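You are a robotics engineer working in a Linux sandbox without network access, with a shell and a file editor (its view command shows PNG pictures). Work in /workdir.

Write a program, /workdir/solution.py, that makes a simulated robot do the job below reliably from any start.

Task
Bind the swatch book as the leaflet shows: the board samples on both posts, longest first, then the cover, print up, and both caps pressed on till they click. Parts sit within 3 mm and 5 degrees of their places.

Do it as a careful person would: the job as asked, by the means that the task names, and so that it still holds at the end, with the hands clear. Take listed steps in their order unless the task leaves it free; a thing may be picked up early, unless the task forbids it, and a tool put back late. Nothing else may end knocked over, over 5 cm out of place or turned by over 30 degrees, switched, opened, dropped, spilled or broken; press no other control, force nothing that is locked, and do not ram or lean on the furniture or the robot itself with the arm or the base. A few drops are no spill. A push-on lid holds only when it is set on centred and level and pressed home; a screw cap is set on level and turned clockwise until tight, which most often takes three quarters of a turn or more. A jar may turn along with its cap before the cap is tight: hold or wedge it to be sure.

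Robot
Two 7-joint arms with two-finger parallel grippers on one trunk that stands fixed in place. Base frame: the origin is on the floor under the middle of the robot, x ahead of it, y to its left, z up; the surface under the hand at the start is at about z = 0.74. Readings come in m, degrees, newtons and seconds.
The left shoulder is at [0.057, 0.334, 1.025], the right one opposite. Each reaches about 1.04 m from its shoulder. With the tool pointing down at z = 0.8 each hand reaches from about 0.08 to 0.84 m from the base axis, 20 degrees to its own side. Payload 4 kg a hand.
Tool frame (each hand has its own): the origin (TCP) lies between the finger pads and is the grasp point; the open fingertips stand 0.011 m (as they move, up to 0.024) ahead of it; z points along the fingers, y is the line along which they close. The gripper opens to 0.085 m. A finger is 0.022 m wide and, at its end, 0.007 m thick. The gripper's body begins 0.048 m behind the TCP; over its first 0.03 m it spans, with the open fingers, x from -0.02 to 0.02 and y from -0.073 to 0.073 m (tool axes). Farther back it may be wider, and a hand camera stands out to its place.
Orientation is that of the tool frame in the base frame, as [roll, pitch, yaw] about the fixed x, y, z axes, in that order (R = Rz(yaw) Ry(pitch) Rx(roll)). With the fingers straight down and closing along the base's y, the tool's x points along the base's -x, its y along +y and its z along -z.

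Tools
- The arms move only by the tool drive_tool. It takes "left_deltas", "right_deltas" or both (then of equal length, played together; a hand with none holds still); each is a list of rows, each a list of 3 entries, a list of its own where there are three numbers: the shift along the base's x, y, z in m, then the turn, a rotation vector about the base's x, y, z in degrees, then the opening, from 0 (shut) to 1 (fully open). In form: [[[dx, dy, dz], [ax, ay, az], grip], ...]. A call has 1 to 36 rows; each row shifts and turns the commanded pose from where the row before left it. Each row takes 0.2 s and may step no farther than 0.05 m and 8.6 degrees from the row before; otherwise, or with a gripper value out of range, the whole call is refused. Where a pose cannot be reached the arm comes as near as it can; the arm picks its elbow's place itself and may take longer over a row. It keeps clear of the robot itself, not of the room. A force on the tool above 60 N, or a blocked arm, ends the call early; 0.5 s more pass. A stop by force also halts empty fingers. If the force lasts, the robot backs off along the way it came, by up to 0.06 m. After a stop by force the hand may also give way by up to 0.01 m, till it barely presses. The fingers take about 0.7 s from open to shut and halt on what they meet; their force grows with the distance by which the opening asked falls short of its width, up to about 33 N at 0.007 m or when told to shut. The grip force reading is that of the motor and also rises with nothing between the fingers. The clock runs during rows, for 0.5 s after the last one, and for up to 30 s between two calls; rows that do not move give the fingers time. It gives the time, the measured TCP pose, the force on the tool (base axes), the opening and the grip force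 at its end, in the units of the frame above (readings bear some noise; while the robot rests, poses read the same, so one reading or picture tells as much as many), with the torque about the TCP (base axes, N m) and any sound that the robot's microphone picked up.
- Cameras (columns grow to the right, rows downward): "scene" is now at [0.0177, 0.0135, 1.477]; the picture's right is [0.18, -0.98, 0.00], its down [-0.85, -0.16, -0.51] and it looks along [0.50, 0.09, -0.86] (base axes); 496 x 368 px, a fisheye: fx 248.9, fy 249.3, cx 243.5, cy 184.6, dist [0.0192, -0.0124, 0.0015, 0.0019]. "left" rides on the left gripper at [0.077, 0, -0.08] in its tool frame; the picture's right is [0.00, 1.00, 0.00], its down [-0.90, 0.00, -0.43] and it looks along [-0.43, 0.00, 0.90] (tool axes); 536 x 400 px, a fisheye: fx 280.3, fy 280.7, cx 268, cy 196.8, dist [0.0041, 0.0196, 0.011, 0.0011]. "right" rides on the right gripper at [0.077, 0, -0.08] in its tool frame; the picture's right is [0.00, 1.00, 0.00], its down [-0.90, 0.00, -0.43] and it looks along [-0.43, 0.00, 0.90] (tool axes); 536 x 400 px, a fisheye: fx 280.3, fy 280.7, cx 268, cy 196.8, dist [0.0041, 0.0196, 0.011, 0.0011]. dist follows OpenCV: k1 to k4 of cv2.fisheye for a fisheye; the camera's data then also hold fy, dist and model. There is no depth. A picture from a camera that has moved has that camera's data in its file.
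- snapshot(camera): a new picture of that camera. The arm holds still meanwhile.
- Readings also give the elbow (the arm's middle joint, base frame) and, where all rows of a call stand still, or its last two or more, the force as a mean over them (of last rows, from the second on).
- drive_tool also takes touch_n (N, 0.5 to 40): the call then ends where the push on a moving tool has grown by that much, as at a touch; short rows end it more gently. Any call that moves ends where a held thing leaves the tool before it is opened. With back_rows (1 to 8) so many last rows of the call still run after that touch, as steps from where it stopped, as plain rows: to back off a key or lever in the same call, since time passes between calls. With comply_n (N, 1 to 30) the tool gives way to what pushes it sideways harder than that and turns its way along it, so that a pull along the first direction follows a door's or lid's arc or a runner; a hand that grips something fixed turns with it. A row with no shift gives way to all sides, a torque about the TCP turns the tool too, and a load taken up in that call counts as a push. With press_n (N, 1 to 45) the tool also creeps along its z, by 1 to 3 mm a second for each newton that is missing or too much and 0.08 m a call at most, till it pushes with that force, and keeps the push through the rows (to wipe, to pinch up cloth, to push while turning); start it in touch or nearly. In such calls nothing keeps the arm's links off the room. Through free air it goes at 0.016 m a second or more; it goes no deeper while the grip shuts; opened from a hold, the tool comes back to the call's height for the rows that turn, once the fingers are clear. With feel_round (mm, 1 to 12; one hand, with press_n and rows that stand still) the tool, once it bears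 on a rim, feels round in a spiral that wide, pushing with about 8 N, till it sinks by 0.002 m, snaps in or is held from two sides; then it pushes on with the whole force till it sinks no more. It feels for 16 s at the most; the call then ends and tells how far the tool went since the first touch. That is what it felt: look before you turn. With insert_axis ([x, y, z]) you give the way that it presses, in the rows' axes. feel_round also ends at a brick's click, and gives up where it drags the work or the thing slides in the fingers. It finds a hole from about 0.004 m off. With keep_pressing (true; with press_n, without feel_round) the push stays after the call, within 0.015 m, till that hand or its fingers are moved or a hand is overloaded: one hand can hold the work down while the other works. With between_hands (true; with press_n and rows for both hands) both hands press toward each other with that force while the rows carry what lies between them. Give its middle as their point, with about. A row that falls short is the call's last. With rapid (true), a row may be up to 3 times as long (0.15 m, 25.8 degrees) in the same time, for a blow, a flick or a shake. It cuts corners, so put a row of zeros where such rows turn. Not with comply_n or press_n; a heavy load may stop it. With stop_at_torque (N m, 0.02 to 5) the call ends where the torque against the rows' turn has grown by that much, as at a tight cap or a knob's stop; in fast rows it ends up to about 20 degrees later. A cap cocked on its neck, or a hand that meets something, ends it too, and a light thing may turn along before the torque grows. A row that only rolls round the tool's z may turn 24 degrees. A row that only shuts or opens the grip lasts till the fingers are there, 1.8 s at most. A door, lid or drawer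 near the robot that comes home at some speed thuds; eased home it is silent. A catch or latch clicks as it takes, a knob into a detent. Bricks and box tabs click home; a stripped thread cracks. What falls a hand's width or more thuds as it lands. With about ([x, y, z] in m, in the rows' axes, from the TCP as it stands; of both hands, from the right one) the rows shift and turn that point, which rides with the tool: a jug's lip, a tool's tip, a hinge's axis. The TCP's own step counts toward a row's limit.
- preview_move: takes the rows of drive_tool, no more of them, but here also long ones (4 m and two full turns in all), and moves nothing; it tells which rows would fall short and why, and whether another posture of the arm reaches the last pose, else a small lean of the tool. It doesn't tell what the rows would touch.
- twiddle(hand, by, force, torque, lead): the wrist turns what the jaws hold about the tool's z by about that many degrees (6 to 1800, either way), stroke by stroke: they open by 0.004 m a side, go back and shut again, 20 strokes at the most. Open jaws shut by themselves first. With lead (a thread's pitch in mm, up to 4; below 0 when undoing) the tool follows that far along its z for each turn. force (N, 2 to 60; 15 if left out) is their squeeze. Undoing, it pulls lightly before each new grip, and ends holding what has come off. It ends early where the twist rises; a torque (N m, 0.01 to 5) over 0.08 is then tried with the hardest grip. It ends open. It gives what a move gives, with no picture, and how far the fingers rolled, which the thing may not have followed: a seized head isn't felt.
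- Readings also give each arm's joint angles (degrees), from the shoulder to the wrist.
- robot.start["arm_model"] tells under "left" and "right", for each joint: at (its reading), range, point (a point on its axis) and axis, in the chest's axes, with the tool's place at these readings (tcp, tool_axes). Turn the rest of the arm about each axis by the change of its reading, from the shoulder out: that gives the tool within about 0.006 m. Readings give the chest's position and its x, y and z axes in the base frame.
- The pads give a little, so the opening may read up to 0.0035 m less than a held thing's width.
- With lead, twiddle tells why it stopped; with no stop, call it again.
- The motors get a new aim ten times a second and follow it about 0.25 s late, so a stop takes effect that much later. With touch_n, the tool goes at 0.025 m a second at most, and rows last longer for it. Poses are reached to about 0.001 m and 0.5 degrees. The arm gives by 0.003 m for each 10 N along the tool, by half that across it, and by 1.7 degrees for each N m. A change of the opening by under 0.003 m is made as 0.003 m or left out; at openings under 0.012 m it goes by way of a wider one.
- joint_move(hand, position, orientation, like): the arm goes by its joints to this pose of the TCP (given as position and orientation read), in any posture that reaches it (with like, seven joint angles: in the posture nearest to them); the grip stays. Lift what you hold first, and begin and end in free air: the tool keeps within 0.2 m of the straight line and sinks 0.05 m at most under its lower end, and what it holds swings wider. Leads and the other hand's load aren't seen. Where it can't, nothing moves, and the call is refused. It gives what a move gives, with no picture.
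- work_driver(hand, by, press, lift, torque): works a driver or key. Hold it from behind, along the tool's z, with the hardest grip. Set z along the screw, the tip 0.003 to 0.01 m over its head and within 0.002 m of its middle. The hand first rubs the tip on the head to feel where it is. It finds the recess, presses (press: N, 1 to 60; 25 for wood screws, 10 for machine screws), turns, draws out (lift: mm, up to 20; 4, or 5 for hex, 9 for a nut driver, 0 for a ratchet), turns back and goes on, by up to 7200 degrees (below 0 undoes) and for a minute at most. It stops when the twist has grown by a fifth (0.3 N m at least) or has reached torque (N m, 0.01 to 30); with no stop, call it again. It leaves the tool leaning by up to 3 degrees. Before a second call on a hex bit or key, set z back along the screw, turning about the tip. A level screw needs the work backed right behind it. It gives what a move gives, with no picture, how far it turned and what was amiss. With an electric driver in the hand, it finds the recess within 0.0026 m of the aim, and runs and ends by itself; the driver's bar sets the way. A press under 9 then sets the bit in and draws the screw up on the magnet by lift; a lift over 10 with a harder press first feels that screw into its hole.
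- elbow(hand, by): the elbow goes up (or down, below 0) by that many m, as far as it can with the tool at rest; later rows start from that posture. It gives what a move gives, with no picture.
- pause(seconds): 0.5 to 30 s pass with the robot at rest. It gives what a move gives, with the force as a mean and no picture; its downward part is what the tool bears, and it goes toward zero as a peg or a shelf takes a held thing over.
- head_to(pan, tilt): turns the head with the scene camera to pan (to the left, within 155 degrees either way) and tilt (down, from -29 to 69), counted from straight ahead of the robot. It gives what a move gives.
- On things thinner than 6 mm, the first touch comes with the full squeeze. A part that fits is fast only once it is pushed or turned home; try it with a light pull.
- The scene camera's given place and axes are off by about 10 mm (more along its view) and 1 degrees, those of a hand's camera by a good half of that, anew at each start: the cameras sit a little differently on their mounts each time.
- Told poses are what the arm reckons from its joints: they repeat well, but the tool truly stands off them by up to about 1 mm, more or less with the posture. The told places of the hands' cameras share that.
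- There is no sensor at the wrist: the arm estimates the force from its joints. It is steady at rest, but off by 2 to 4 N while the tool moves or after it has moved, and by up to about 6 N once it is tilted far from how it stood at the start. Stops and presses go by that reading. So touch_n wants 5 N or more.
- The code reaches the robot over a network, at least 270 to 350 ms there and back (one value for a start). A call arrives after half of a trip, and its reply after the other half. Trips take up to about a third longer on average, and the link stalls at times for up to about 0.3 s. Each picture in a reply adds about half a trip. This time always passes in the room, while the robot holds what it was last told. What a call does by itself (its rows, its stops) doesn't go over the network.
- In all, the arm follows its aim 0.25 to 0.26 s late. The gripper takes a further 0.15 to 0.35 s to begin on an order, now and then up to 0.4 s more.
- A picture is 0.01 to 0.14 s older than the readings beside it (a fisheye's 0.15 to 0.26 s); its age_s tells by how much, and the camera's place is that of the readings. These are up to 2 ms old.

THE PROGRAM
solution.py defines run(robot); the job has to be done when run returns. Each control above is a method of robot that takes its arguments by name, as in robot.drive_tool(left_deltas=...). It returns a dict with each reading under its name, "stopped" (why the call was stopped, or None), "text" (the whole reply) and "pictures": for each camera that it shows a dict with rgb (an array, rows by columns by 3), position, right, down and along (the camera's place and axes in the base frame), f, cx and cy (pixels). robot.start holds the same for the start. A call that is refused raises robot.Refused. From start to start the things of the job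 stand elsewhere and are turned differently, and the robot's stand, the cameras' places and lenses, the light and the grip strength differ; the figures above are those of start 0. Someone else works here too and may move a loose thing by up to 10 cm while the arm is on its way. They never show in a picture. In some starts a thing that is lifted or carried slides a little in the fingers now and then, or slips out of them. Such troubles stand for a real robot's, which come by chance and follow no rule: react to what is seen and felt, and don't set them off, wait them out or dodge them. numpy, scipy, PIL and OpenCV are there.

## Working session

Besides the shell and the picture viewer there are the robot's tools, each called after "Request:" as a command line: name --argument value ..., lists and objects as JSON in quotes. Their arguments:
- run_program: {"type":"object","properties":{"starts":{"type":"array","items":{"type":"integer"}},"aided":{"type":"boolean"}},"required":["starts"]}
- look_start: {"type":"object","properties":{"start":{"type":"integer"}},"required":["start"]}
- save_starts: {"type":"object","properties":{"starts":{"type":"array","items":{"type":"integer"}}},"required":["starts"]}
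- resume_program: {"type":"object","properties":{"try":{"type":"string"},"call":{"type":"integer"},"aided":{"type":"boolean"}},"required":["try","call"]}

Start 0 reads:
time: 0.0
left_position: [0.4672, 0.2783, 1.0396]
left_orientation: [180.0, 0.1, -179.9]
left_wrist_force: [0.0, 0.0, 0.0]
left_wrist_torque: [0.0, 0.0, 0.0]
left_finger_gap: 0.0851
left_gripper_force: 0.1
left_joint angles: [-37.3, 29.3, -69.8, 89.0, 27.7, 81.1, 145.4]
left_elbow: [0.214, 0.4589, 1.395]
right_position: [0.5263, -0.1346, 1.0091]
right_orientation: [-179.9, 0.1, -179.9]
right_wrist_force: [0.0, 0.0, 0.0]
right_wrist_torque: [0.0, 0.0, 0.0]
right_finger_gap: 0.0851
right_gripper_force: 0.2
right_joint angles: [2.4, 32.9, -35.8, 74.7, 19.1, 78.3, 142.4]
right_elbow: [0.2859, -0.3271, 1.38]
chest position: [0.0001, 0.0, 1.025]
chest axes: [[1.0, 0.0004, 0.0], [-0.0004, 1.0, 0.0], [0.0, 0.0, 1.0]]
head pan, tilt: [10.4, 59.4]
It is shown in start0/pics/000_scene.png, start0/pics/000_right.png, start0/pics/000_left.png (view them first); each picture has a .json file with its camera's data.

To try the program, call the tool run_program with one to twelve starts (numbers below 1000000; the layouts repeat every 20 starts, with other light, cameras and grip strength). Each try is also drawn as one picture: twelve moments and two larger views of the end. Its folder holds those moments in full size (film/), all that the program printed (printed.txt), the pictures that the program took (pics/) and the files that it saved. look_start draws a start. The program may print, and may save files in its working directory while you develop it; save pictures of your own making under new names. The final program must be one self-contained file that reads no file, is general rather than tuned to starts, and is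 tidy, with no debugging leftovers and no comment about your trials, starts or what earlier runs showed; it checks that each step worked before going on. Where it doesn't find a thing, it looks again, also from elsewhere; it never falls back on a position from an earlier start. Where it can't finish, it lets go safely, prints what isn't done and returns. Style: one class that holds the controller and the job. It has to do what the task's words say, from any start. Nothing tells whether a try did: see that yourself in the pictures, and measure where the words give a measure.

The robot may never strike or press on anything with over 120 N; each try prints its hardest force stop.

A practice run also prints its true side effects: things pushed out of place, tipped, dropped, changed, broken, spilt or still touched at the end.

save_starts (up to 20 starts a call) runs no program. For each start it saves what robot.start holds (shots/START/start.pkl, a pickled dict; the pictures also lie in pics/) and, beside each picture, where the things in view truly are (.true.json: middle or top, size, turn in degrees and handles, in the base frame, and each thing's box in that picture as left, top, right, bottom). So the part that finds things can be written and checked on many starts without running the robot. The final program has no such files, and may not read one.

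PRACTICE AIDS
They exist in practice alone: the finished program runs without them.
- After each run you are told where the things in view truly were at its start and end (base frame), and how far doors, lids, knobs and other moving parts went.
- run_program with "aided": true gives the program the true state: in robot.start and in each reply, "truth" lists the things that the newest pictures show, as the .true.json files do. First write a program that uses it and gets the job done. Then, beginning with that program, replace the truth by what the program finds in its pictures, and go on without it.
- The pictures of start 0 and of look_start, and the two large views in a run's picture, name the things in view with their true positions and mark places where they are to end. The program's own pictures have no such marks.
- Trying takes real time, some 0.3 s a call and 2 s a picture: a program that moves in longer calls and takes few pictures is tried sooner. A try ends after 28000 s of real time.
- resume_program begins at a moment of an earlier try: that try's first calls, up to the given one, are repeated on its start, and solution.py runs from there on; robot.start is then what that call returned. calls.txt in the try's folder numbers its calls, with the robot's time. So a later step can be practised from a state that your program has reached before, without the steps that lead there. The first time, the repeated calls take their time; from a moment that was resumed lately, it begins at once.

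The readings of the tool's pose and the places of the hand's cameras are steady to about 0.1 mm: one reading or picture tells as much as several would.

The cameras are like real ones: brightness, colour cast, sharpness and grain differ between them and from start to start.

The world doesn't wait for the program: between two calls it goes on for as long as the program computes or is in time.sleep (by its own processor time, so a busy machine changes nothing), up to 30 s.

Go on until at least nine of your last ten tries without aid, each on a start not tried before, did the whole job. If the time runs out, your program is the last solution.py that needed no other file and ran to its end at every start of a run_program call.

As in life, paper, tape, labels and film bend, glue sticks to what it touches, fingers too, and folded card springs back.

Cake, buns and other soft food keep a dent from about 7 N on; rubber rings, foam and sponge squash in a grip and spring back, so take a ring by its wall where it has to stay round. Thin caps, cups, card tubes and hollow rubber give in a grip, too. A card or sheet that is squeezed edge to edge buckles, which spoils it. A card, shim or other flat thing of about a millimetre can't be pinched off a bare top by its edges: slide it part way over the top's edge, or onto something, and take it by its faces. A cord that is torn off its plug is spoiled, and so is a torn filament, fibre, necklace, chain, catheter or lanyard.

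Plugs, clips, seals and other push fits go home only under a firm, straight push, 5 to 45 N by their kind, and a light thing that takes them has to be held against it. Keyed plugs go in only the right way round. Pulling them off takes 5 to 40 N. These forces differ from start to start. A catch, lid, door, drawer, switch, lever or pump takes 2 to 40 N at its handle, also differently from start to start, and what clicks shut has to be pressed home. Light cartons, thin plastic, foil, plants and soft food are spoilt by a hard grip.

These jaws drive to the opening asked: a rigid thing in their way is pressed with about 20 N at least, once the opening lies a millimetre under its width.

```bash
cd /workdir; ls -laR . | head -50; cat start0/pics/*.json; nproc; free -g; python3 -c "import sys, numpy, scipy, cv2, PIL; print(sys.version, numpy.__version__, scipy.__version__, cv2.__version__, PIL.__version__)"
```

```text
.:
total 16
drwxr-xr-x  4 agent agent 4096 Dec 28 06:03 .
drwxr-xr-x 22 root  root  4096 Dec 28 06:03 ..
drwxr-xr-x  2 agent agent 4096 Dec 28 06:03 pics
drwxr-xr-x  3 agent agent 4096 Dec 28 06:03 start0

./pics:
total 8
drwxr-xr-x 2 agent agent 4096 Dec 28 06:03 .
drwxr-xr-x 4 agent agent 4096 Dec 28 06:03 ..

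./start0:
total 12
drwxr-xr-x 3 agent agent 4096 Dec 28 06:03 .
drwxr-xr-x 4 agent agent 4096 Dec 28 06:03 ..
drwxr-xr-x 2 agent agent 4096 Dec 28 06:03 pics

./start0/pics:
total 864
drwxr-xr-x 2 agent agent   4096 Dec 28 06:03 .
drwxr-xr-x 3 agent agent   4096 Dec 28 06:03 ..
-rw-r--r-- 1 agent agent    270 Jan  1  1970 000_left.json
-rw-r--r-- 1 agent agent 304440 Jan  1  1970 000_left.png
-rw-r--r-- 1 agent agent    271 Jan  1  1970 000_right.json
-rw-r--r-- 1 agent agent 267299 Jan  1  1970 000_right.png
-rw-r--r-- 1 agent agent    273 Jan  1  1970 000_scene.json
-rw-r--r-- 1 agent agent 285317 Jan  1  1970 000_scene.png
{"position": [0.3902, 0.2772, 1.1189], "right": [-0.0003, 1.0, -0.0001], "down": [0.9023, 0.0003, 0.4313], "along": [0.4313, 0.0001, -0.9023], "f": 280.3, "cx": 268.0, "cy": 196.8, "fy": 280.7, "dist": [0.0041, 0.0196, 0.011, 0.0011], "model": "fisheye", "age_s": 0.184}{"position": [0.4488, -0.1347, 1.0875], "right": [0.0005, 1.0, -0.0017], "down": [0.9022, 0.0003, 0.4312], "along": [0.4313, -0.0017, -0.9022], "f": 280.3, "cx": 268.0, "cy": 196.8, "fy": 280.7, "dist": [0.0041, 0.0196, 0.011, 0.0011], "model": "fisheye", "age_s": 0.199}{"position": [0.0177, 0.0135, 1.477], "right": [0.1801, -0.9837, 0.0], "down": [-0.8471, -0.1551, -0.5084], "along": [0.5001, 0.0915, -0.8611], "f": 248.9, "cx": 243.5, "cy": 184.6, "fy": 249.3, "dist": [0.0192, -0.0124, 0.0015, 0.0019], "model": "fisheye", "age_s": 0.172}2
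               total        used        free      shared  buff/cache   available
Mem:               3           0           3           0           0           3
Swap:              0           0           0
3.13.15 (main, Aug  5 2026, 12:25:43) [GCC 15.3.0] 2.3.5 1.16.1 4.12.0 12.3.0
```

View /workdir/start0/pics/000_scene.png

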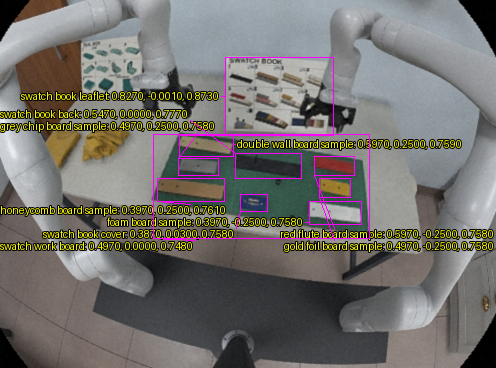

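View /workdir/start0/pics/000_right.png

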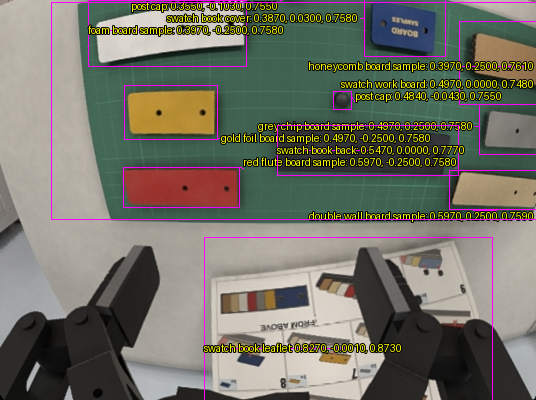

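View /workdir/start0/pics/000_left.png

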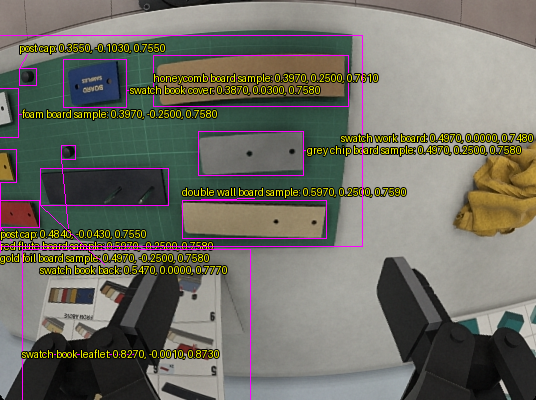

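Request:
save_starts --starts '[0,1,2,3,4,5,6,7,8,9,10,11,12,13,14,15,16,17,18,19]'

```text
shots/0: start.pkl, pics/000_scene.true.json, pics/000_right.true.json, pics/000_left.true.json
shots/1: start.pkl, pics/000_scene.true.json, pics/000_right.true.json, pics/000_left.true.json
shots/2: start.pkl, pics/000_scene.true.json, pics/000_right.true.json, pics/000_left.true.json
shots/3: start.pkl, pics/000_scene.true.json, pics/000_right.true.json, pics/000_left.true.json
shots/4: start.pkl, pics/000_scene.true.json, pics/000_right.true.json, pics/000_left.true.json
shots/5: start.pkl, pics/000_scene.true.json, pics/000_right.true.json, pics/000_left.true.json
shots/6: start.pkl, pics/000_scene.true.json, pics/000_right.true.json, pics/000_left.true.json
shots/7: start.pkl, pics/000_scene.true.json, pics/000_right.true.json, pics/000_left.true.json
shots/8: start.pkl, pics/000_scene.true.json, pics/000_right.true.json, pics/000_left.true.json
shots/9: start.pkl, pics/000_scene.true.json, pics/000_right.true.json, pics/000_left.true.json
shots/10: start.pkl, pics/000_scene.true.json, pics/000_right.true.json, pics/000_left.true.json
shots/11: start.pkl, pics/000_scene.true.json, pics/000_right.true.json, pics/000_left.true.json
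shots/12: start.pkl, pics/000_scene.true.json, pics/000_right.true.json, pics/000_left.true.json
shots/13: start.pkl, pics/000_scene.true.json, pics/000_right.true.json, pics/000_left.true.json
shots/14: start.pkl, pics/000_scene.true.json, pics/000_right.true.json, pics/000_left.true.json
shots/15: start.pkl, pics/000_scene.true.json, pics/000_right.true.json, pics/000_left.true.json
shots/16: start.pkl, pics/000_scene.true.json, pics/000_right.true.json, pics/000_left.true.json
shots/17: start.pkl, pics/000_scene.true.json, pics/000_right.true.json, pics/000_left.true.json
shots/18: start.pkl, pics/000_scene.true.json, pics/000_right.true.json, pics/000_left.true.json
shots/19: start.pkl, pics/000_scene.true.json, pics/000_right.true.json, pics/000_left.true.json
```

```bash
cd /workdir; ls -R shots/0; for f in shots/0/pics/*.true.json; do echo $f; cat $f; echo; done; python3 -c "
import pickle
s=pickle.load(open('shots/0/start.pkl','rb'))
for k,v in s.items():
    if k=='pictures':
        for c,p in v.items(): print(c,{a:(b if a!='rgb' else b.shape) for a,b in p.items()})
    else: print(k,repr(v))
"
```

```text
shots/0:
pics
start.pkl

shots/0/pics:
000_left.json
000_left.png
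000_left.true.json
000_right.json
000_right.png
000_right.true.json
000_scene.json
000_scene.png
000_scene.true.json
shots/0/pics/000_left.true.json
{"time_s": 0.0, "things": [{"name": "honeycomb board sample", "centre": [0.397, 0.25, 0.761], "size": [0.232, 0.052, 0.01], "yaw": -88.0, "tilt": 0, "foot_top_z": [0.756, 0.766], "box": [153, 55, 348, 106]}, {"name": "double wall board sample", "centre": [0.597, 0.25, 0.759], "size": [0.208, 0.052, 0.007], "yaw": -92.0, "tilt": 0, "foot_top_z": [0.756, 0.763], "box": [182, 200, 326, 238]}, {"name": "foam board sample", "centre": [0.397, -0.25, 0.758], "size": [0.184, 0.052, 0.005], "yaw": -89.0, "tilt": 0, "foot_top_z": [0.756, 0.761], "box": [-54, 88, 18, 137]}, {"name": "red flute board sample", "centre": [0.597, -0.25, 0.758], "size": [0.16, 0.052, 0.004], "yaw": -91.0, "tilt": 0, "foot_top_z": [0.756, 0.76], "box": [-17, 200, 39, 227]}, {"name": "grey chip board sample", "centre": [0.497, 0.25, 0.758], "size": [0.136, 0.052, 0.004], "yaw": -87.0, "tilt": 0, "foot_top_z": [0.756, 0.76], "box": [198, 131, 303, 175]}, {"name": "gold foil board sample", "centre": [0.497, -0.25, 0.758], "size": [0.112, 0.052, 0.004], "yaw": -93.0, "tilt": 0, "foot_top_z": [0.756, 0.76], "box": [-28, 149, 16, 182]}, {"name": "swatch book cover", "centre": [0.387, 0.03, 0.758], "size": [0.084, 0.052, 0.005], "yaw": -90.0, "tilt": 0, "foot_top_z": [0.756, 0.761], "box": [63, 59, 126, 107]}, {"name": "post cap", "centre": [0.484, -0.043, 0.755], "size": [0.018, 0.018, 0.015], "yaw": -152.0, "tilt": 0, "foot_top_z": [0.748, 0.763], "box": [61, 145, 75, 159]}, {"name": "post cap", "centre": [0.355, -0.103, 0.755], "size": [0.018, 0.018, 0.015], "yaw": -170.0, "tilt": 0, "foot_top_z": [0.748, 0.763], "box": [19, 68, 36, 85]}, {"name": "swatch book back",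 "centre": [0.547, 0.0, 0.777], "size": [0.24, 0.058, 0.057], "yaw": -90.0, "tilt": 0, "foot_top_z": [0.748, 0.805], "box": [40, 168, 168, 205]}, {"name": "swatch work board", "centre": [0.497, 0.0, 0.748], "size": [0.76, 0.32, 0.016], "yaw": -90.0, "tilt": 0, "foot_top_z": [0.74, 0.756], "box": [-67, 35, 362, 246]}, {"name": "swatch book leaflet", "centre": [0.827, -0.001, 0.873], "size": [0.42, 0.193, 0.265], "yaw": -81.0, "tilt": 0, "foot_top_z": [0.74, 1.005], "box": [22, 249, 250, 458]}]}
shots/0/pics/000_right.true.json
{"time_s": 0.0, "things": [{"name": "honeycomb board sample", "centre": [0.397, 0.25, 0.761], "size": [0.232, 0.052, 0.01], "yaw": -88.0, "tilt": 0, "foot_top_z": [0.756, 0.766], "box": [459, 21, 588, 104]}, {"name": "double wall board sample", "centre": [0.597, 0.25, 0.759], "size": [0.208, 0.052, 0.007], "yaw": -92.0, "tilt": 0, "foot_top_z": [0.756, 0.763], "box": [449, 170, 544, 209]}, {"name": "foam board sample", "centre": [0.397, -0.25, 0.758], "size": [0.184, 0.052, 0.005], "yaw": -89.0, "tilt": 0, "foot_top_z": [0.756, 0.761], "box": [88, 0, 246, 66]}, {"name": "red flute board sample", "centre": [0.597, -0.25, 0.758], "size": [0.16, 0.052, 0.004], "yaw": -91.0, "tilt": 0, "foot_top_z": [0.756, 0.76], "box": [123, 167, 239, 207]}, {"name": "grey chip board sample", "centre": [0.497, 0.25, 0.758], "size": [0.136, 0.052, 0.004], "yaw": -87.0, "tilt": 0, "foot_top_z": [0.756, 0.76], "box": [479, 104, 551, 154]}, {"name": "gold foil board sample", "centre": [0.497, -0.25, 0.758], "size": [0.112, 0.052, 0.004], "yaw": -93.0, "tilt": 0, "foot_top_z": [0.756, 0.76], "box": [124, 85, 217, 139]}, {"name": "swatch book cover", "centre": [0.387, 0.03, 0.758], "size": [0.084, 0.052, 0.005], "yaw": -90.0, "tilt": 0, "foot_top_z": [0.756, 0.761], "box":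 [364, -1, 445, 56]}, {"name": "post cap", "centre": [0.484, -0.043, 0.755], "size": [0.018, 0.018, 0.015], "yaw": -152.0, "tilt": 0, "foot_top_z": [0.748, 0.763], "box": [333, 91, 351, 109]}, {"name": "post cap", "centre": [0.355, -0.103, 0.755], "size": [0.018, 0.018, 0.015], "yaw": -170.0, "tilt": 0, "foot_top_z": [0.748, 0.763], "box": [284, -19, 303, -1]}, {"name": "swatch book back", "centre": [0.547, 0.0, 0.777], "size": [0.24, 0.058, 0.057], "yaw": -90.0, "tilt": 0, "foot_top_z": [0.748, 0.805], "box": [277, 125, 458, 175]}, {"name": "swatch work board", "centre": [0.497, 0.0, 0.748], "size": [0.76, 0.32, 0.016], "yaw": -90.0, "tilt": 0, "foot_top_z": [0.74, 0.756], "box": [51, 2, 598, 219]}, {"name": "swatch book leaflet", "centre": [0.827, -0.001, 0.873], "size": [0.42, 0.193, 0.265], "yaw": -81.0, "tilt": 0, "foot_top_z": [0.74, 1.005], "box": [204, 237, 492, 464]}]}
shots/0/pics/000_scene.true.json
{"time_s": 0.0, "things": [{"name": "honeycomb board sample", "centre": [0.397, 0.25, 0.761], "size": [0.232, 0.052, 0.01], "yaw": -88.0, "tilt": 0, "foot_top_z": [0.756, 0.766], "box": [157, 178, 224, 201]}, {"name": "double wall board sample", "centre": [0.597, 0.25, 0.759], "size": [0.208, 0.052, 0.007], "yaw": -92.0, "tilt": 0, "foot_top_z": [0.756, 0.763], "box": [179, 135, 233, 156]}, {"name": "foam board sample", "centre": [0.397, -0.25, 0.758], "size": [0.184, 0.052, 0.005], "yaw": -89.0, "tilt": 0, "foot_top_z": [0.756, 0.761], "box": [309, 201, 361, 224]}, {"name": "red flute board sample", "centre": [0.597, -0.25, 0.758], "size": [0.16, 0.052, 0.004], "yaw": -91.0, "tilt": 0, "foot_top_z": [0.756, 0.76], "box": [314, 156, 354, 175]}, {"name": "grey chip board sample", "centre": [0.497, 0.25, 0.758], "size": [0.136, 0.052, 0.004], "yaw": -87.0, "tilt": 0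, "foot_top_z": [0.756, 0.76], "box": [178, 158, 218, 175]}, {"name": "gold foil board sample", "centre": [0.497, -0.25, 0.758], "size": [0.112, 0.052, 0.004], "yaw": -93.0, "tilt": 0, "foot_top_z": [0.756, 0.76], "box": [319, 178, 350, 197]}, {"name": "swatch book cover", "centre": [0.387, 0.03, 0.758], "size": [0.084, 0.052, 0.005], "yaw": -90.0, "tilt": 0, "foot_top_z": [0.756, 0.761], "box": [240, 194, 267, 211]}, {"name": "post cap", "centre": [0.484, -0.043, 0.755], "size": [0.018, 0.018, 0.015], "yaw": -152.0, "tilt": 0, "foot_top_z": [0.748, 0.763]}, {"name": "post cap", "centre": [0.355, -0.103, 0.755], "size": [0.018, 0.018, 0.015], "yaw": -170.0, "tilt": 0, "foot_top_z": [0.748, 0.763]}, {"name": "swatch book back", "centre": [0.547, 0.0, 0.777], "size": [0.24, 0.058, 0.057], "yaw": -90.0, "tilt": 0, "foot_top_z": [0.748, 0.805], "box": [235, 153, 301, 178]}, {"name": "swatch work board", "centre": [0.497, 0.0, 0.748], "size": [0.76, 0.32, 0.016], "yaw": -90.0, "tilt": 0, "foot_top_z": [0.74, 0.756], "box": [153, 134, 369, 238]}, {"name": "swatch book leaflet", "centre": [0.827, -0.001, 0.873], "size": [0.42, 0.193, 0.265], "yaw": -81.0, "tilt": 0, "foot_top_z": [0.74, 1.005], "box": [225, 57, 333, 135]}]}
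stopped None
text 'time: 0.0\nleft_position: [0.4672, 0.2783, 1.0396]\nleft_orientation: [180.0, 0.1, -179.9]\nleft_wrist_force: [0.0, 0.0, 0.0]\nleft_wrist_torque: [0.0, 0.0, 0.0]\nleft_finger_gap: 0.0851\nleft_gripper_force: 0.1\nleft_joint angles: [-37.3, 29.3, -69.8, 89.0, 27.7, 81.1, 145.4]\nleft_elbow: [0.214, 0.4589, 1.395]\nright_position: [0.5263, -0.1346, 1.0091]\nright_orientation: [-179.9, 0.1, -179.9]\nright_wrist_force: [0.0, 0.0, 0.0]\nright_wrist_torque: [0.0, 0.0, 0.0]\nright_finger_gap: 0.0851\nright_gripper_force: 0.2\nright_joint angles: [2.4, 32.9, -35.8, 74.7, 19.1, 78.3, 142.4]\nright_elbow: [0.2859, -0.3271, 1.38]\nchest position: [0.0001, 0.0, 1.025]\nchest axes: [[1.0, 0.0004, 0.0], [-0.0004, 1.0, 0.0], [0.0, 0.0, 1.0]]\nhead pan, tilt: [10.4, 59.4]'
time 0.0
left_position [0.4672, 0.2783, 1.0396]
left_orientation [180.0, 0.1, -179.9]
left_wrist_force [0.0, 0.0, 0.0]
left_wrist_torque [0.0, 0.0, 0.0]
left_finger_gap 0.0851
left_gripper_force 0.1
left_joint angles [-37.3, 29.3, -69.8, 89.0, 27.7, 81.1, 145.4]
left_elbow [0.214, 0.4589, 1.395]
right_position [0.5263, -0.1346, 1.0091]
right_orientation [-179.9, 0.1, -179.9]
right_wrist_force [0.0, 0.0, 0.0]
right_wrist_torque [0.0, 0.0, 0.0]
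right_finger_gap 0.0851
right_gripper_force 0.2
right_joint angles [2.4, 32.9, -35.8, 74.7, 19.1, 78.3, 142.4]
right_elbow [0.2859, -0.3271, 1.38]
chest position [0.0001, 0.0, 1.025]
chest axes [[1.0, 0.0004, 0.0], [-0.0004, 1.0, 0.0], [0.0, 0.0, 1.0]]
head pan, tilt [10.4, 59.4]
scene {'position': array([0.0177, 0.0135, 1.477 ]), 'right': array([ 0.1801, -0.9837,  0.    ]), 'down': array([-0.8471, -0.1551, -0.5084]), 'along': array([ 0.5001,  0.0915, -0.8611]), 'f': 248.9, 'cx': 243.5, 'cy': 184.6, 'fy': 249.3, 'dist': array([ 0.0192, -0.0124,  0.0015,  0.0019]), 'model': 'fisheye', 'age_s': 0.172, 'rgb': (368, 496, 3)}
right {'position': array([ 0.4488, -0.1347,  1.0875]), 'right': array([ 5.0e-04,  1.0e+00, -1.7e-03]), 'down': array([9.022e-01, 3.000e-04, 4.312e-01]), 'along': array([ 0.4313, -0.0017, -0.9022]), 'f': 280.3, 'cx': 268.0, 'cy': 196.8, 'fy': 280.7, 'dist': array([0.0041, 0.0196, 0.011 , 0.0011]), 'model': 'fisheye', 'age_s': 0.199, 'rgb': (400, 536, 3)}
left {'position': array([0.3902, 0.2772, 1.1189]), 'right': array([-3.e-04,  1.e+00, -1.e-04]), 'down': array([9.023e-01, 3.000e-04, 4.313e-01]), 'along': array([ 4.313e-01,  1.000e-04, -9.023e-01]), 'f': 280.3, 'cx': 268.0, 'cy': 196.8, 'fy': 280.7, 'dist': array([0.0041, 0.0196, 0.011 , 0.0011]), 'model': 'fisheye', 'age_s': 0.184, 'rgb': (400, 536, 3)}
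arm_model {'left': {'at': [-37.31, 29.32, -69.85, 89.04, 27.73, 81.06, 145.42], 'range': [[-175.0, 175.0], [-126.0, 126.0], [-175.0, 175.0], [2.0, 145.0], [-175.0, 175.0], [-117.0, 117.0], [-175.0, 175.0]], 'point': [[0.06, 0.33, -0.1284], [0.0567, 0.3343, 0.0], [0.1348, 0.4018, 0.1834], [0.2139, 0.4593, 0.3698], [0.3809, 0.3378, 0.3406], [0.467, 0.2784, 0.3243], [0.4671, 0.2781, 0.1569]], 'axis': [[0.0, 0.0, -1.0], [-0.6061, 0.7954, 0.0], [0.3895, 0.2968, 0.8719], [0.4422, 0.7701, -0.4597], [0.8144, -0.5595, -0.154], [0.5663, 0.8242, 0.0001], [0.0012, -0.0007, -1.0]], 'slides': [False, False, False, False, False, False, False], 'tcp': [0.4673, 0.278, 0.0148], 'tool_axes': [[-1.0, -0.0015, -0.0012], [-0.0015, 1.0, -0.0007], [0.0012, -0.0007, -1.0]]}, 'right': {'at': [2.37, 32.88, -35.83, 74.68, 19.07, 78.33, 142.43], 'range': [[-175.0, 175.0], [-126.0, 126.0], [-175.0, 175.0], [2.0, 145.0], [-175.0, 175.0], [-117.0, 117.0], [-175.0, 175.0]], 'point': [[0.06, -0.33, -0.1284], [0.0602, -0.3354, 0.0], [0.1746, -0.337, 0.1767], [0.2854, -0.3273, 0.3554], [0.4438, -0.1977, 0.3151], [0.5259, -0.1343, 0.2937], [0.526, -0.1346, 0.1262]], 'axis': [[0.0, 0.0, 1.0], [-0.0414, 0.9991, 0.0], [-0.5425, -0.0225, -0.8398], [-0.5247, 0.7897, 0.3178], [-0.776, -0.5972, 0.2027], [-0.6102, 0.7922, -0.0023], [-0.0011, 0.0021, 1.0]], 'slides': [False, False, False, False, False, False, False], 'tcp': [0.5261, -0.1349, -0.0158], 'tool_axes': [[-1.0, -0.0006, -0.0011], [-0.0006, 1.0, -0.0021], [0.0011, -0.0021, -1.0]]}}
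```

```bash
cd /workdir; mkdir -p dev/v; cat > dev/mont.py <<'E'
import pickle, numpy as np, cv2, json
from PIL import Image
S=[pickle.load(open(f'shots/{i}/start.pkl','rb')) for i in range(20)]
for k in range(0,20,4):
    rows=[]
    for i in range(k,k+4):
        ims=[]
        for c in ['scene','right','left']:
            im=S[i]['pictures'][c]['rgb']
            o=np.zeros((400,536,3),np.uint8); h,w=min(400,im.shape[0]),min(536,im.shape[1]); o[:h,:w]=im[:h,:w]
            ims.append(o)
        rows.append(np.hstack(ims))
    Image.fromarray(np.vstack(rows)).save(f'dev/v/m{k}.png')
for i in range(20):
    s=S[i]
    print(i,s['left_position'],s['left_orientation'],s['right_position'],s['right_orientation'],s['text'].split('chest position')[1].replace('\n',' '))
    for c,p in s['pictures'].items(): print('   ',c,p['rgb'].shape,p['f'],p['cx'],p['cy'],p.get('dist'),p['position'])
    th={}
    for c in ['scene','right','left']:
        for t in json.load(open(f'shots/{i}/pics/000_{c}.true.json'))['things']:
            th[(t['name'],tuple(t['centre']))]=t
    for t in th.values(): print('      ',t['name'],t['centre'],t['size'],t['yaw'],t['tilt'],t['foot_top_z'])
E
python3 dev/mont.py > dev/starts.txt; head -130 dev/starts.txt
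```

```text
0 [0.4672, 0.2783, 1.0396] [180.0, 0.1, -179.9] [0.5263, -0.1346, 1.0091] [-179.9, 0.1, -179.9] : [0.0001, 0.0, 1.025] chest axes: [[1.0, 0.0004, 0.0], [-0.0004, 1.0, 0.0], [0.0, 0.0, 1.0]] head pan, tilt: [10.4, 59.4]
    scene (368, 496, 3) 248.9 243.5 184.6 [ 0.0192 -0.0124  0.0015  0.0019] [0.0177 0.0135 1.477 ]
    right (400, 536, 3) 280.3 268.0 196.8 [0.0041 0.0196 0.011  0.0011] [ 0.4488 -0.1347  1.0875]
    left (400, 536, 3) 280.3 268.0 196.8 [0.0041 0.0196 0.011  0.0011] [0.3902 0.2772 1.1189]
       honeycomb board sample [0.397, 0.25, 0.761] [0.232, 0.052, 0.01] -88.0 0 [0.756, 0.766]
       double wall board sample [0.597, 0.25, 0.759] [0.208, 0.052, 0.007] -92.0 0 [0.756, 0.763]
       foam board sample [0.397, -0.25, 0.758] [0.184, 0.052, 0.005] -89.0 0 [0.756, 0.761]
       red flute board sample [0.597, -0.25, 0.758] [0.16, 0.052, 0.004] -91.0 0 [0.756, 0.76]
       grey chip board sample [0.497, 0.25, 0.758] [0.136, 0.052, 0.004] -87.0 0 [0.756, 0.76]
       gold foil board sample [0.497, -0.25, 0.758] [0.112, 0.052, 0.004] -93.0 0 [0.756, 0.76]
       swatch book cover [0.387, 0.03, 0.758] [0.084, 0.052, 0.005] -90.0 0 [0.756, 0.761]
       post cap [0.484, -0.043, 0.755] [0.018, 0.018, 0.015] -152.0 0 [0.748, 0.763]
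       post cap [0.355, -0.103, 0.755] [0.018, 0.018, 0.015] -170.0 0 [0.748, 0.763]
       swatch book back [0.547, 0.0, 0.777] [0.24, 0.058, 0.057] -90.0 0 [0.748, 0.805]
       swatch work board [0.497, 0.0, 0.748] [0.76, 0.32, 0.016] -90.0 0 [0.74, 0.756]
       swatch book leaflet [0.827, -0.001, 0.873] [0.42, 0.193, 0.265] -81.0 0 [0.74, 1.005]
1 [0.4663, 0.2804, 1.0828] [-180.0, 0.1, 180.0] [0.5035, -0.2054, 1.0529] [-179.9, 0.0, 179.9] : [-0.0001, 0.0, 1.0249] chest axes: [[1.0, 0.0, 0.0], [0.0, 1.0, 0.0], [0.0, 0.0, 1.0]] head pan, tilt: [-23.0, 68.8]
    scene (368, 496, 3) 248.9 243.5 184.6 [ 0.0192 -0.0124  0.0015  0.0019] [ 5.0000e-04 -2.4000e-02  1.4659e+00]
    right (400, 536, 3) 280.3 268.0 196.8 [0.0041 0.0196 0.011  0.0011] [ 0.4263 -0.205   1.1314]
    left (400, 536, 3) 280.3 268.0 196.8 [0.0041 0.0196 0.011  0.0011] [0.3887 0.2801 1.1616]
       honeycomb board sample [0.297, 0.25, 0.761] [0.232, 0.052, 0.01] -88.0 0 [0.756, 0.766]
       double wall board sample [0.497, 0.25, 0.759] [0.208, 0.052, 0.007] -92.0 0 [0.756, 0.763]
       foam board sample [0.297, -0.25, 0.758] [0.184, 0.052, 0.005] -89.0 0 [0.756, 0.761]
       red flute board sample [0.497, -0.25, 0.758] [0.16, 0.052, 0.004] -91.0 0 [0.756, 0.76]
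       grey chip board sample [0.397, 0.25, 0.758] [0.136, 0.052, 0.004] -87.0 0 [0.756, 0.76]
       gold foil board sample [0.397, -0.25, 0.758] [0.112, 0.052, 0.004] -93.0 0 [0.756, 0.76]
       swatch book cover [0.287, 0.03, 0.758] [0.084, 0.052, 0.005] -90.0 0 [0.756, 0.761]
       post cap [0.346, 0.064, 0.755] [0.018, 0.018, 0.015] -128.0 0 [0.748, 0.763]
       post cap [0.554, -0.151, 0.755] [0.018, 0.018, 0.015] 152.0 0 [0.748, 0.763]
       swatch book back [0.447, 0.0, 0.777] [0.24, 0.058, 0.057] -90.0 0 [0.748, 0.805]
       swatch work board [0.397, 0.0, 0.748] [0.76, 0.32, 0.016] -90.0 0 [0.74, 0.756]
       swatch book leaflet [0.687, 0.057, 0.873] [0.42, 0.193, 0.265] -88.0 0 [0.74, 1.005]
2 [0.4684, 0.2761, 1.0602] [-180.0, 0.0, -179.9] [0.4447, -0.1175, 1.0643] [-179.9, 0.0, -180.0] : [-0.0, 0.0, 1.0248] chest axes: [[1.0, 0.0, 0.0], [0.0, 1.0, 0.0], [0.0, 0.0, 1.0]] head pan, tilt: [3.9, 57.7]
    scene (368, 496, 3) 248.9 243.5 184.6 [ 0.0192 -0.0124  0.0015  0.0019] [0.0211 0.0053 1.4792]
    right (400, 536, 3) 280.3 268.0 196.8 [0.0041 0.0196 0.011  0.0011] [ 0.3681 -0.1175  1.1429]
    left (400, 536, 3) 280.3 268.0 196.8 [0.0041 0.0196 0.011  0.0011] [0.3914 0.2767 1.1395]
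       honeycomb board sample [0.397, 0.25, 0.761] [0.232, 0.052, 0.01] -88.0 0 [0.756, 0.766]
       double wall board sample [0.597, 0.25, 0.759] [0.208, 0.052, 0.007] -92.0 0 [0.756, 0.763]
       foam board sample [0.397, -0.25, 0.758] [0.184, 0.052, 0.005] -89.0 0 [0.756, 0.761]
       red flute board sample [0.597, -0.25, 0.758] [0.16, 0.052, 0.004] -91.0 0 [0.756, 0.76]
       grey chip board sample [0.497, 0.25, 0.758] [0.136, 0.052, 0.004] -87.0 0 [0.756, 0.76]
       gold foil board sample [0.497, -0.25, 0.758] [0.112, 0.052, 0.004] -93.0 0 [0.756, 0.76]
       swatch book cover [0.387, 0.03, 0.758] [0.084, 0.052, 0.005] -90.0 0 [0.756, 0.761]
       post cap [0.451, 0.098, 0.755] [0.018, 0.018, 0.015] -57.0 0 [0.748, 0.763]
       post cap [0.323, 0.104, 0.747] [0.018, 0.018, 0.015] -109.0 0 [0.74, 0.755]
       swatch work board [0.497, 0.0, 0.748] [0.76, 0.32, 0.016] -90.0 0 [0.74, 0.756]
       swatch book back [0.547, 0.0, 0.777] [0.24, 0.058, 0.057] -90.0 0 [0.748, 0.805]
       swatch book leaflet [0.812, 0.107, 0.873] [0.42, 0.193, 0.265] -89.0 0 [0.74, 1.005]
3 [0.497, 0.2198, 0.9866] [180.0, 0.0, -179.9] [0.5297, -0.1172, 1.0233] [179.8, 0.0, -179.7] : [0.0001, -0.0002, 1.0248] chest axes: [[1.0, 0.0004, 0.0], [-0.0004, 1.0, 0.0], [0.0, 0.0, 1.0]] head pan, tilt: [-22.8, 46.5]
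    scene (368, 496, 3) 248.9 243.5 184.6 [ 0.0192 -0.0124  0.0015  0.0019] [ 0.0274 -0.0352  1.4958]
    right (400, 536, 3) 280.3 268.0 196.8 [0.0041 0.0196 0.011  0.0011] [ 0.4528 -0.1182  1.1022]
    left (400, 536, 3) 280.3 268.0 196.8 [0.0041 0.0196 0.011  0.0011] [0.4204 0.2193 1.0659]
       honeycomb board sample [0.397, 0.25, 0.761] [0.232, 0.052, 0.01] -88.0 0 [0.756, 0.766]
       double wall board sample [0.597, 0.25, 0.759] [0.208, 0.052, 0.007] -92.0 0 [0.756, 0.763]
       foam board sample [0.397, -0.25, 0.758] [0.184, 0.052, 0.005] -89.0 0 [0.756, 0.761]
       red flute board sample [0.597, -0.25, 0.758] [0.16, 0.052, 0.004] -91.0 0 [0.756, 0.76]
       grey chip board sample [0.497, 0.25, 0.758] [0.136, 0.052, 0.004] -87.0 0 [0.756, 0.76]
       gold foil board sample [0.497, -0.25, 0.758] [0.112, 0.052, 0.004] -93.0 0 [0.756, 0.76]
       swatch book cover [0.387, 0.03, 0.758] [0.084, 0.052, 0.005] -90.0 0 [0.756, 0.761]
       post cap [0.481, -0.046, 0.755] [0.018, 0.018, 0.015] 36.0 0 [0.748, 0.763]
       post cap [0.65, 0.001, 0.755] [0.018, 0.018, 0.015] 21.0 0 [0.748, 0.763]
       swatch book back [0.547, 0.0, 0.777] [0.24, 0.058, 0.057] -90.0 0 [0.748, 0.805]
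       swatch work board [0.497, 0.0, 0.748] [0.76, 0.32, 0.016] -90.0 0 [0.74, 0.756]
       swatch book leaflet [0.815, 0.016, 0.873] [0.42, 0.193, 0.265] -93.0 0 [0.74, 1.005]
4 [0.5119, 0.3632, 1.0186] [-180.0, 0.1, -179.8] [0.4555, -0.0626, 1.0058] [180.0, 0.1, 180.0] : [-0.0, -0.0, 1.0249] chest axes: [[1.0, 0.0004, 0.0], [-0.0004, 1.0, 0.0], [0.0, 0.0, 1.0]] head pan, tilt: [3.3, 59.4]
    scene (368, 496, 3) 248.9 243.5 184.6 [ 0.0192 -0.0124  0.0015  0.0019] [0.0189 0.0043 1.4771]
    right (400, 536, 3) 280.3 268.0 196.8 [0.0041 0.0196 0.011  0.0011] [ 0.3785 -0.0629  1.0845]
    left (400, 536, 3) 280.3 268.0 196.8 [0.0041 0.0196 0.011  0.0011] [0.4354 0.3626 1.0977]
       honeycomb board sample [0.397, 0.25, 0.761] [0.232, 0.052, 0.01] -88.0 0 [0.756, 0.766]
       double wall board sample [0.597, 0.25, 0.759] [0.208, 0.052, 0.007] -92.0 0 [0.756, 0.763]
       foam board sample [0.397, -0.25, 0.758] [0.184, 0.052, 0.005] -89.0 0 [0.756, 0.761]
       red flute board sample [0.597, -0.25, 0.758] [0.16, 0.052, 0.004] -91.0 0 [0.756, 0.76]
       grey chip board sample [0.497, 0.25, 0.758] [0.136, 0.052, 0.004] -87.0 0 [0.756, 0.76]
       gold foil board sample [0.497, -0.25, 0.758] [0.112, 0.052, 0.004] -93.0 0 [0.756, 0.76]
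       swatch book cover [0.387, 0.03, 0.758] [0.084, 0.052, 0.005] -90.0 0 [0.756, 0.761]
       post cap [0.442, 0.009, 0.755] [0.018, 0.018, 0.015] 44.0 0 [0.748, 0.763]
       post cap [0.34, 0.212, 0.755] [0.018, 0.018, 0.015] -140.0 0 [0.748, 0.763]
       swatch work board [0.497, 0.0, 0.748] [0.76, 0.32, 0.016] -90.0 0 [0.74, 0.756]
       swatch book back [0.547, 0.0, 0.777] [0.24, 0.058, 0.057] -90.0 0 [0.748, 0.805]Traceback (most recent call last):
  File "/workdir/dev/mont.py", line 22, in <module>
    for t in th.values(): print('      ',t['name'],t['centre'],t['size'],t['yaw'],t['tilt'],t['foot_top_z'])
                                                               ~^^^^^^^^
KeyError: 'size'
```

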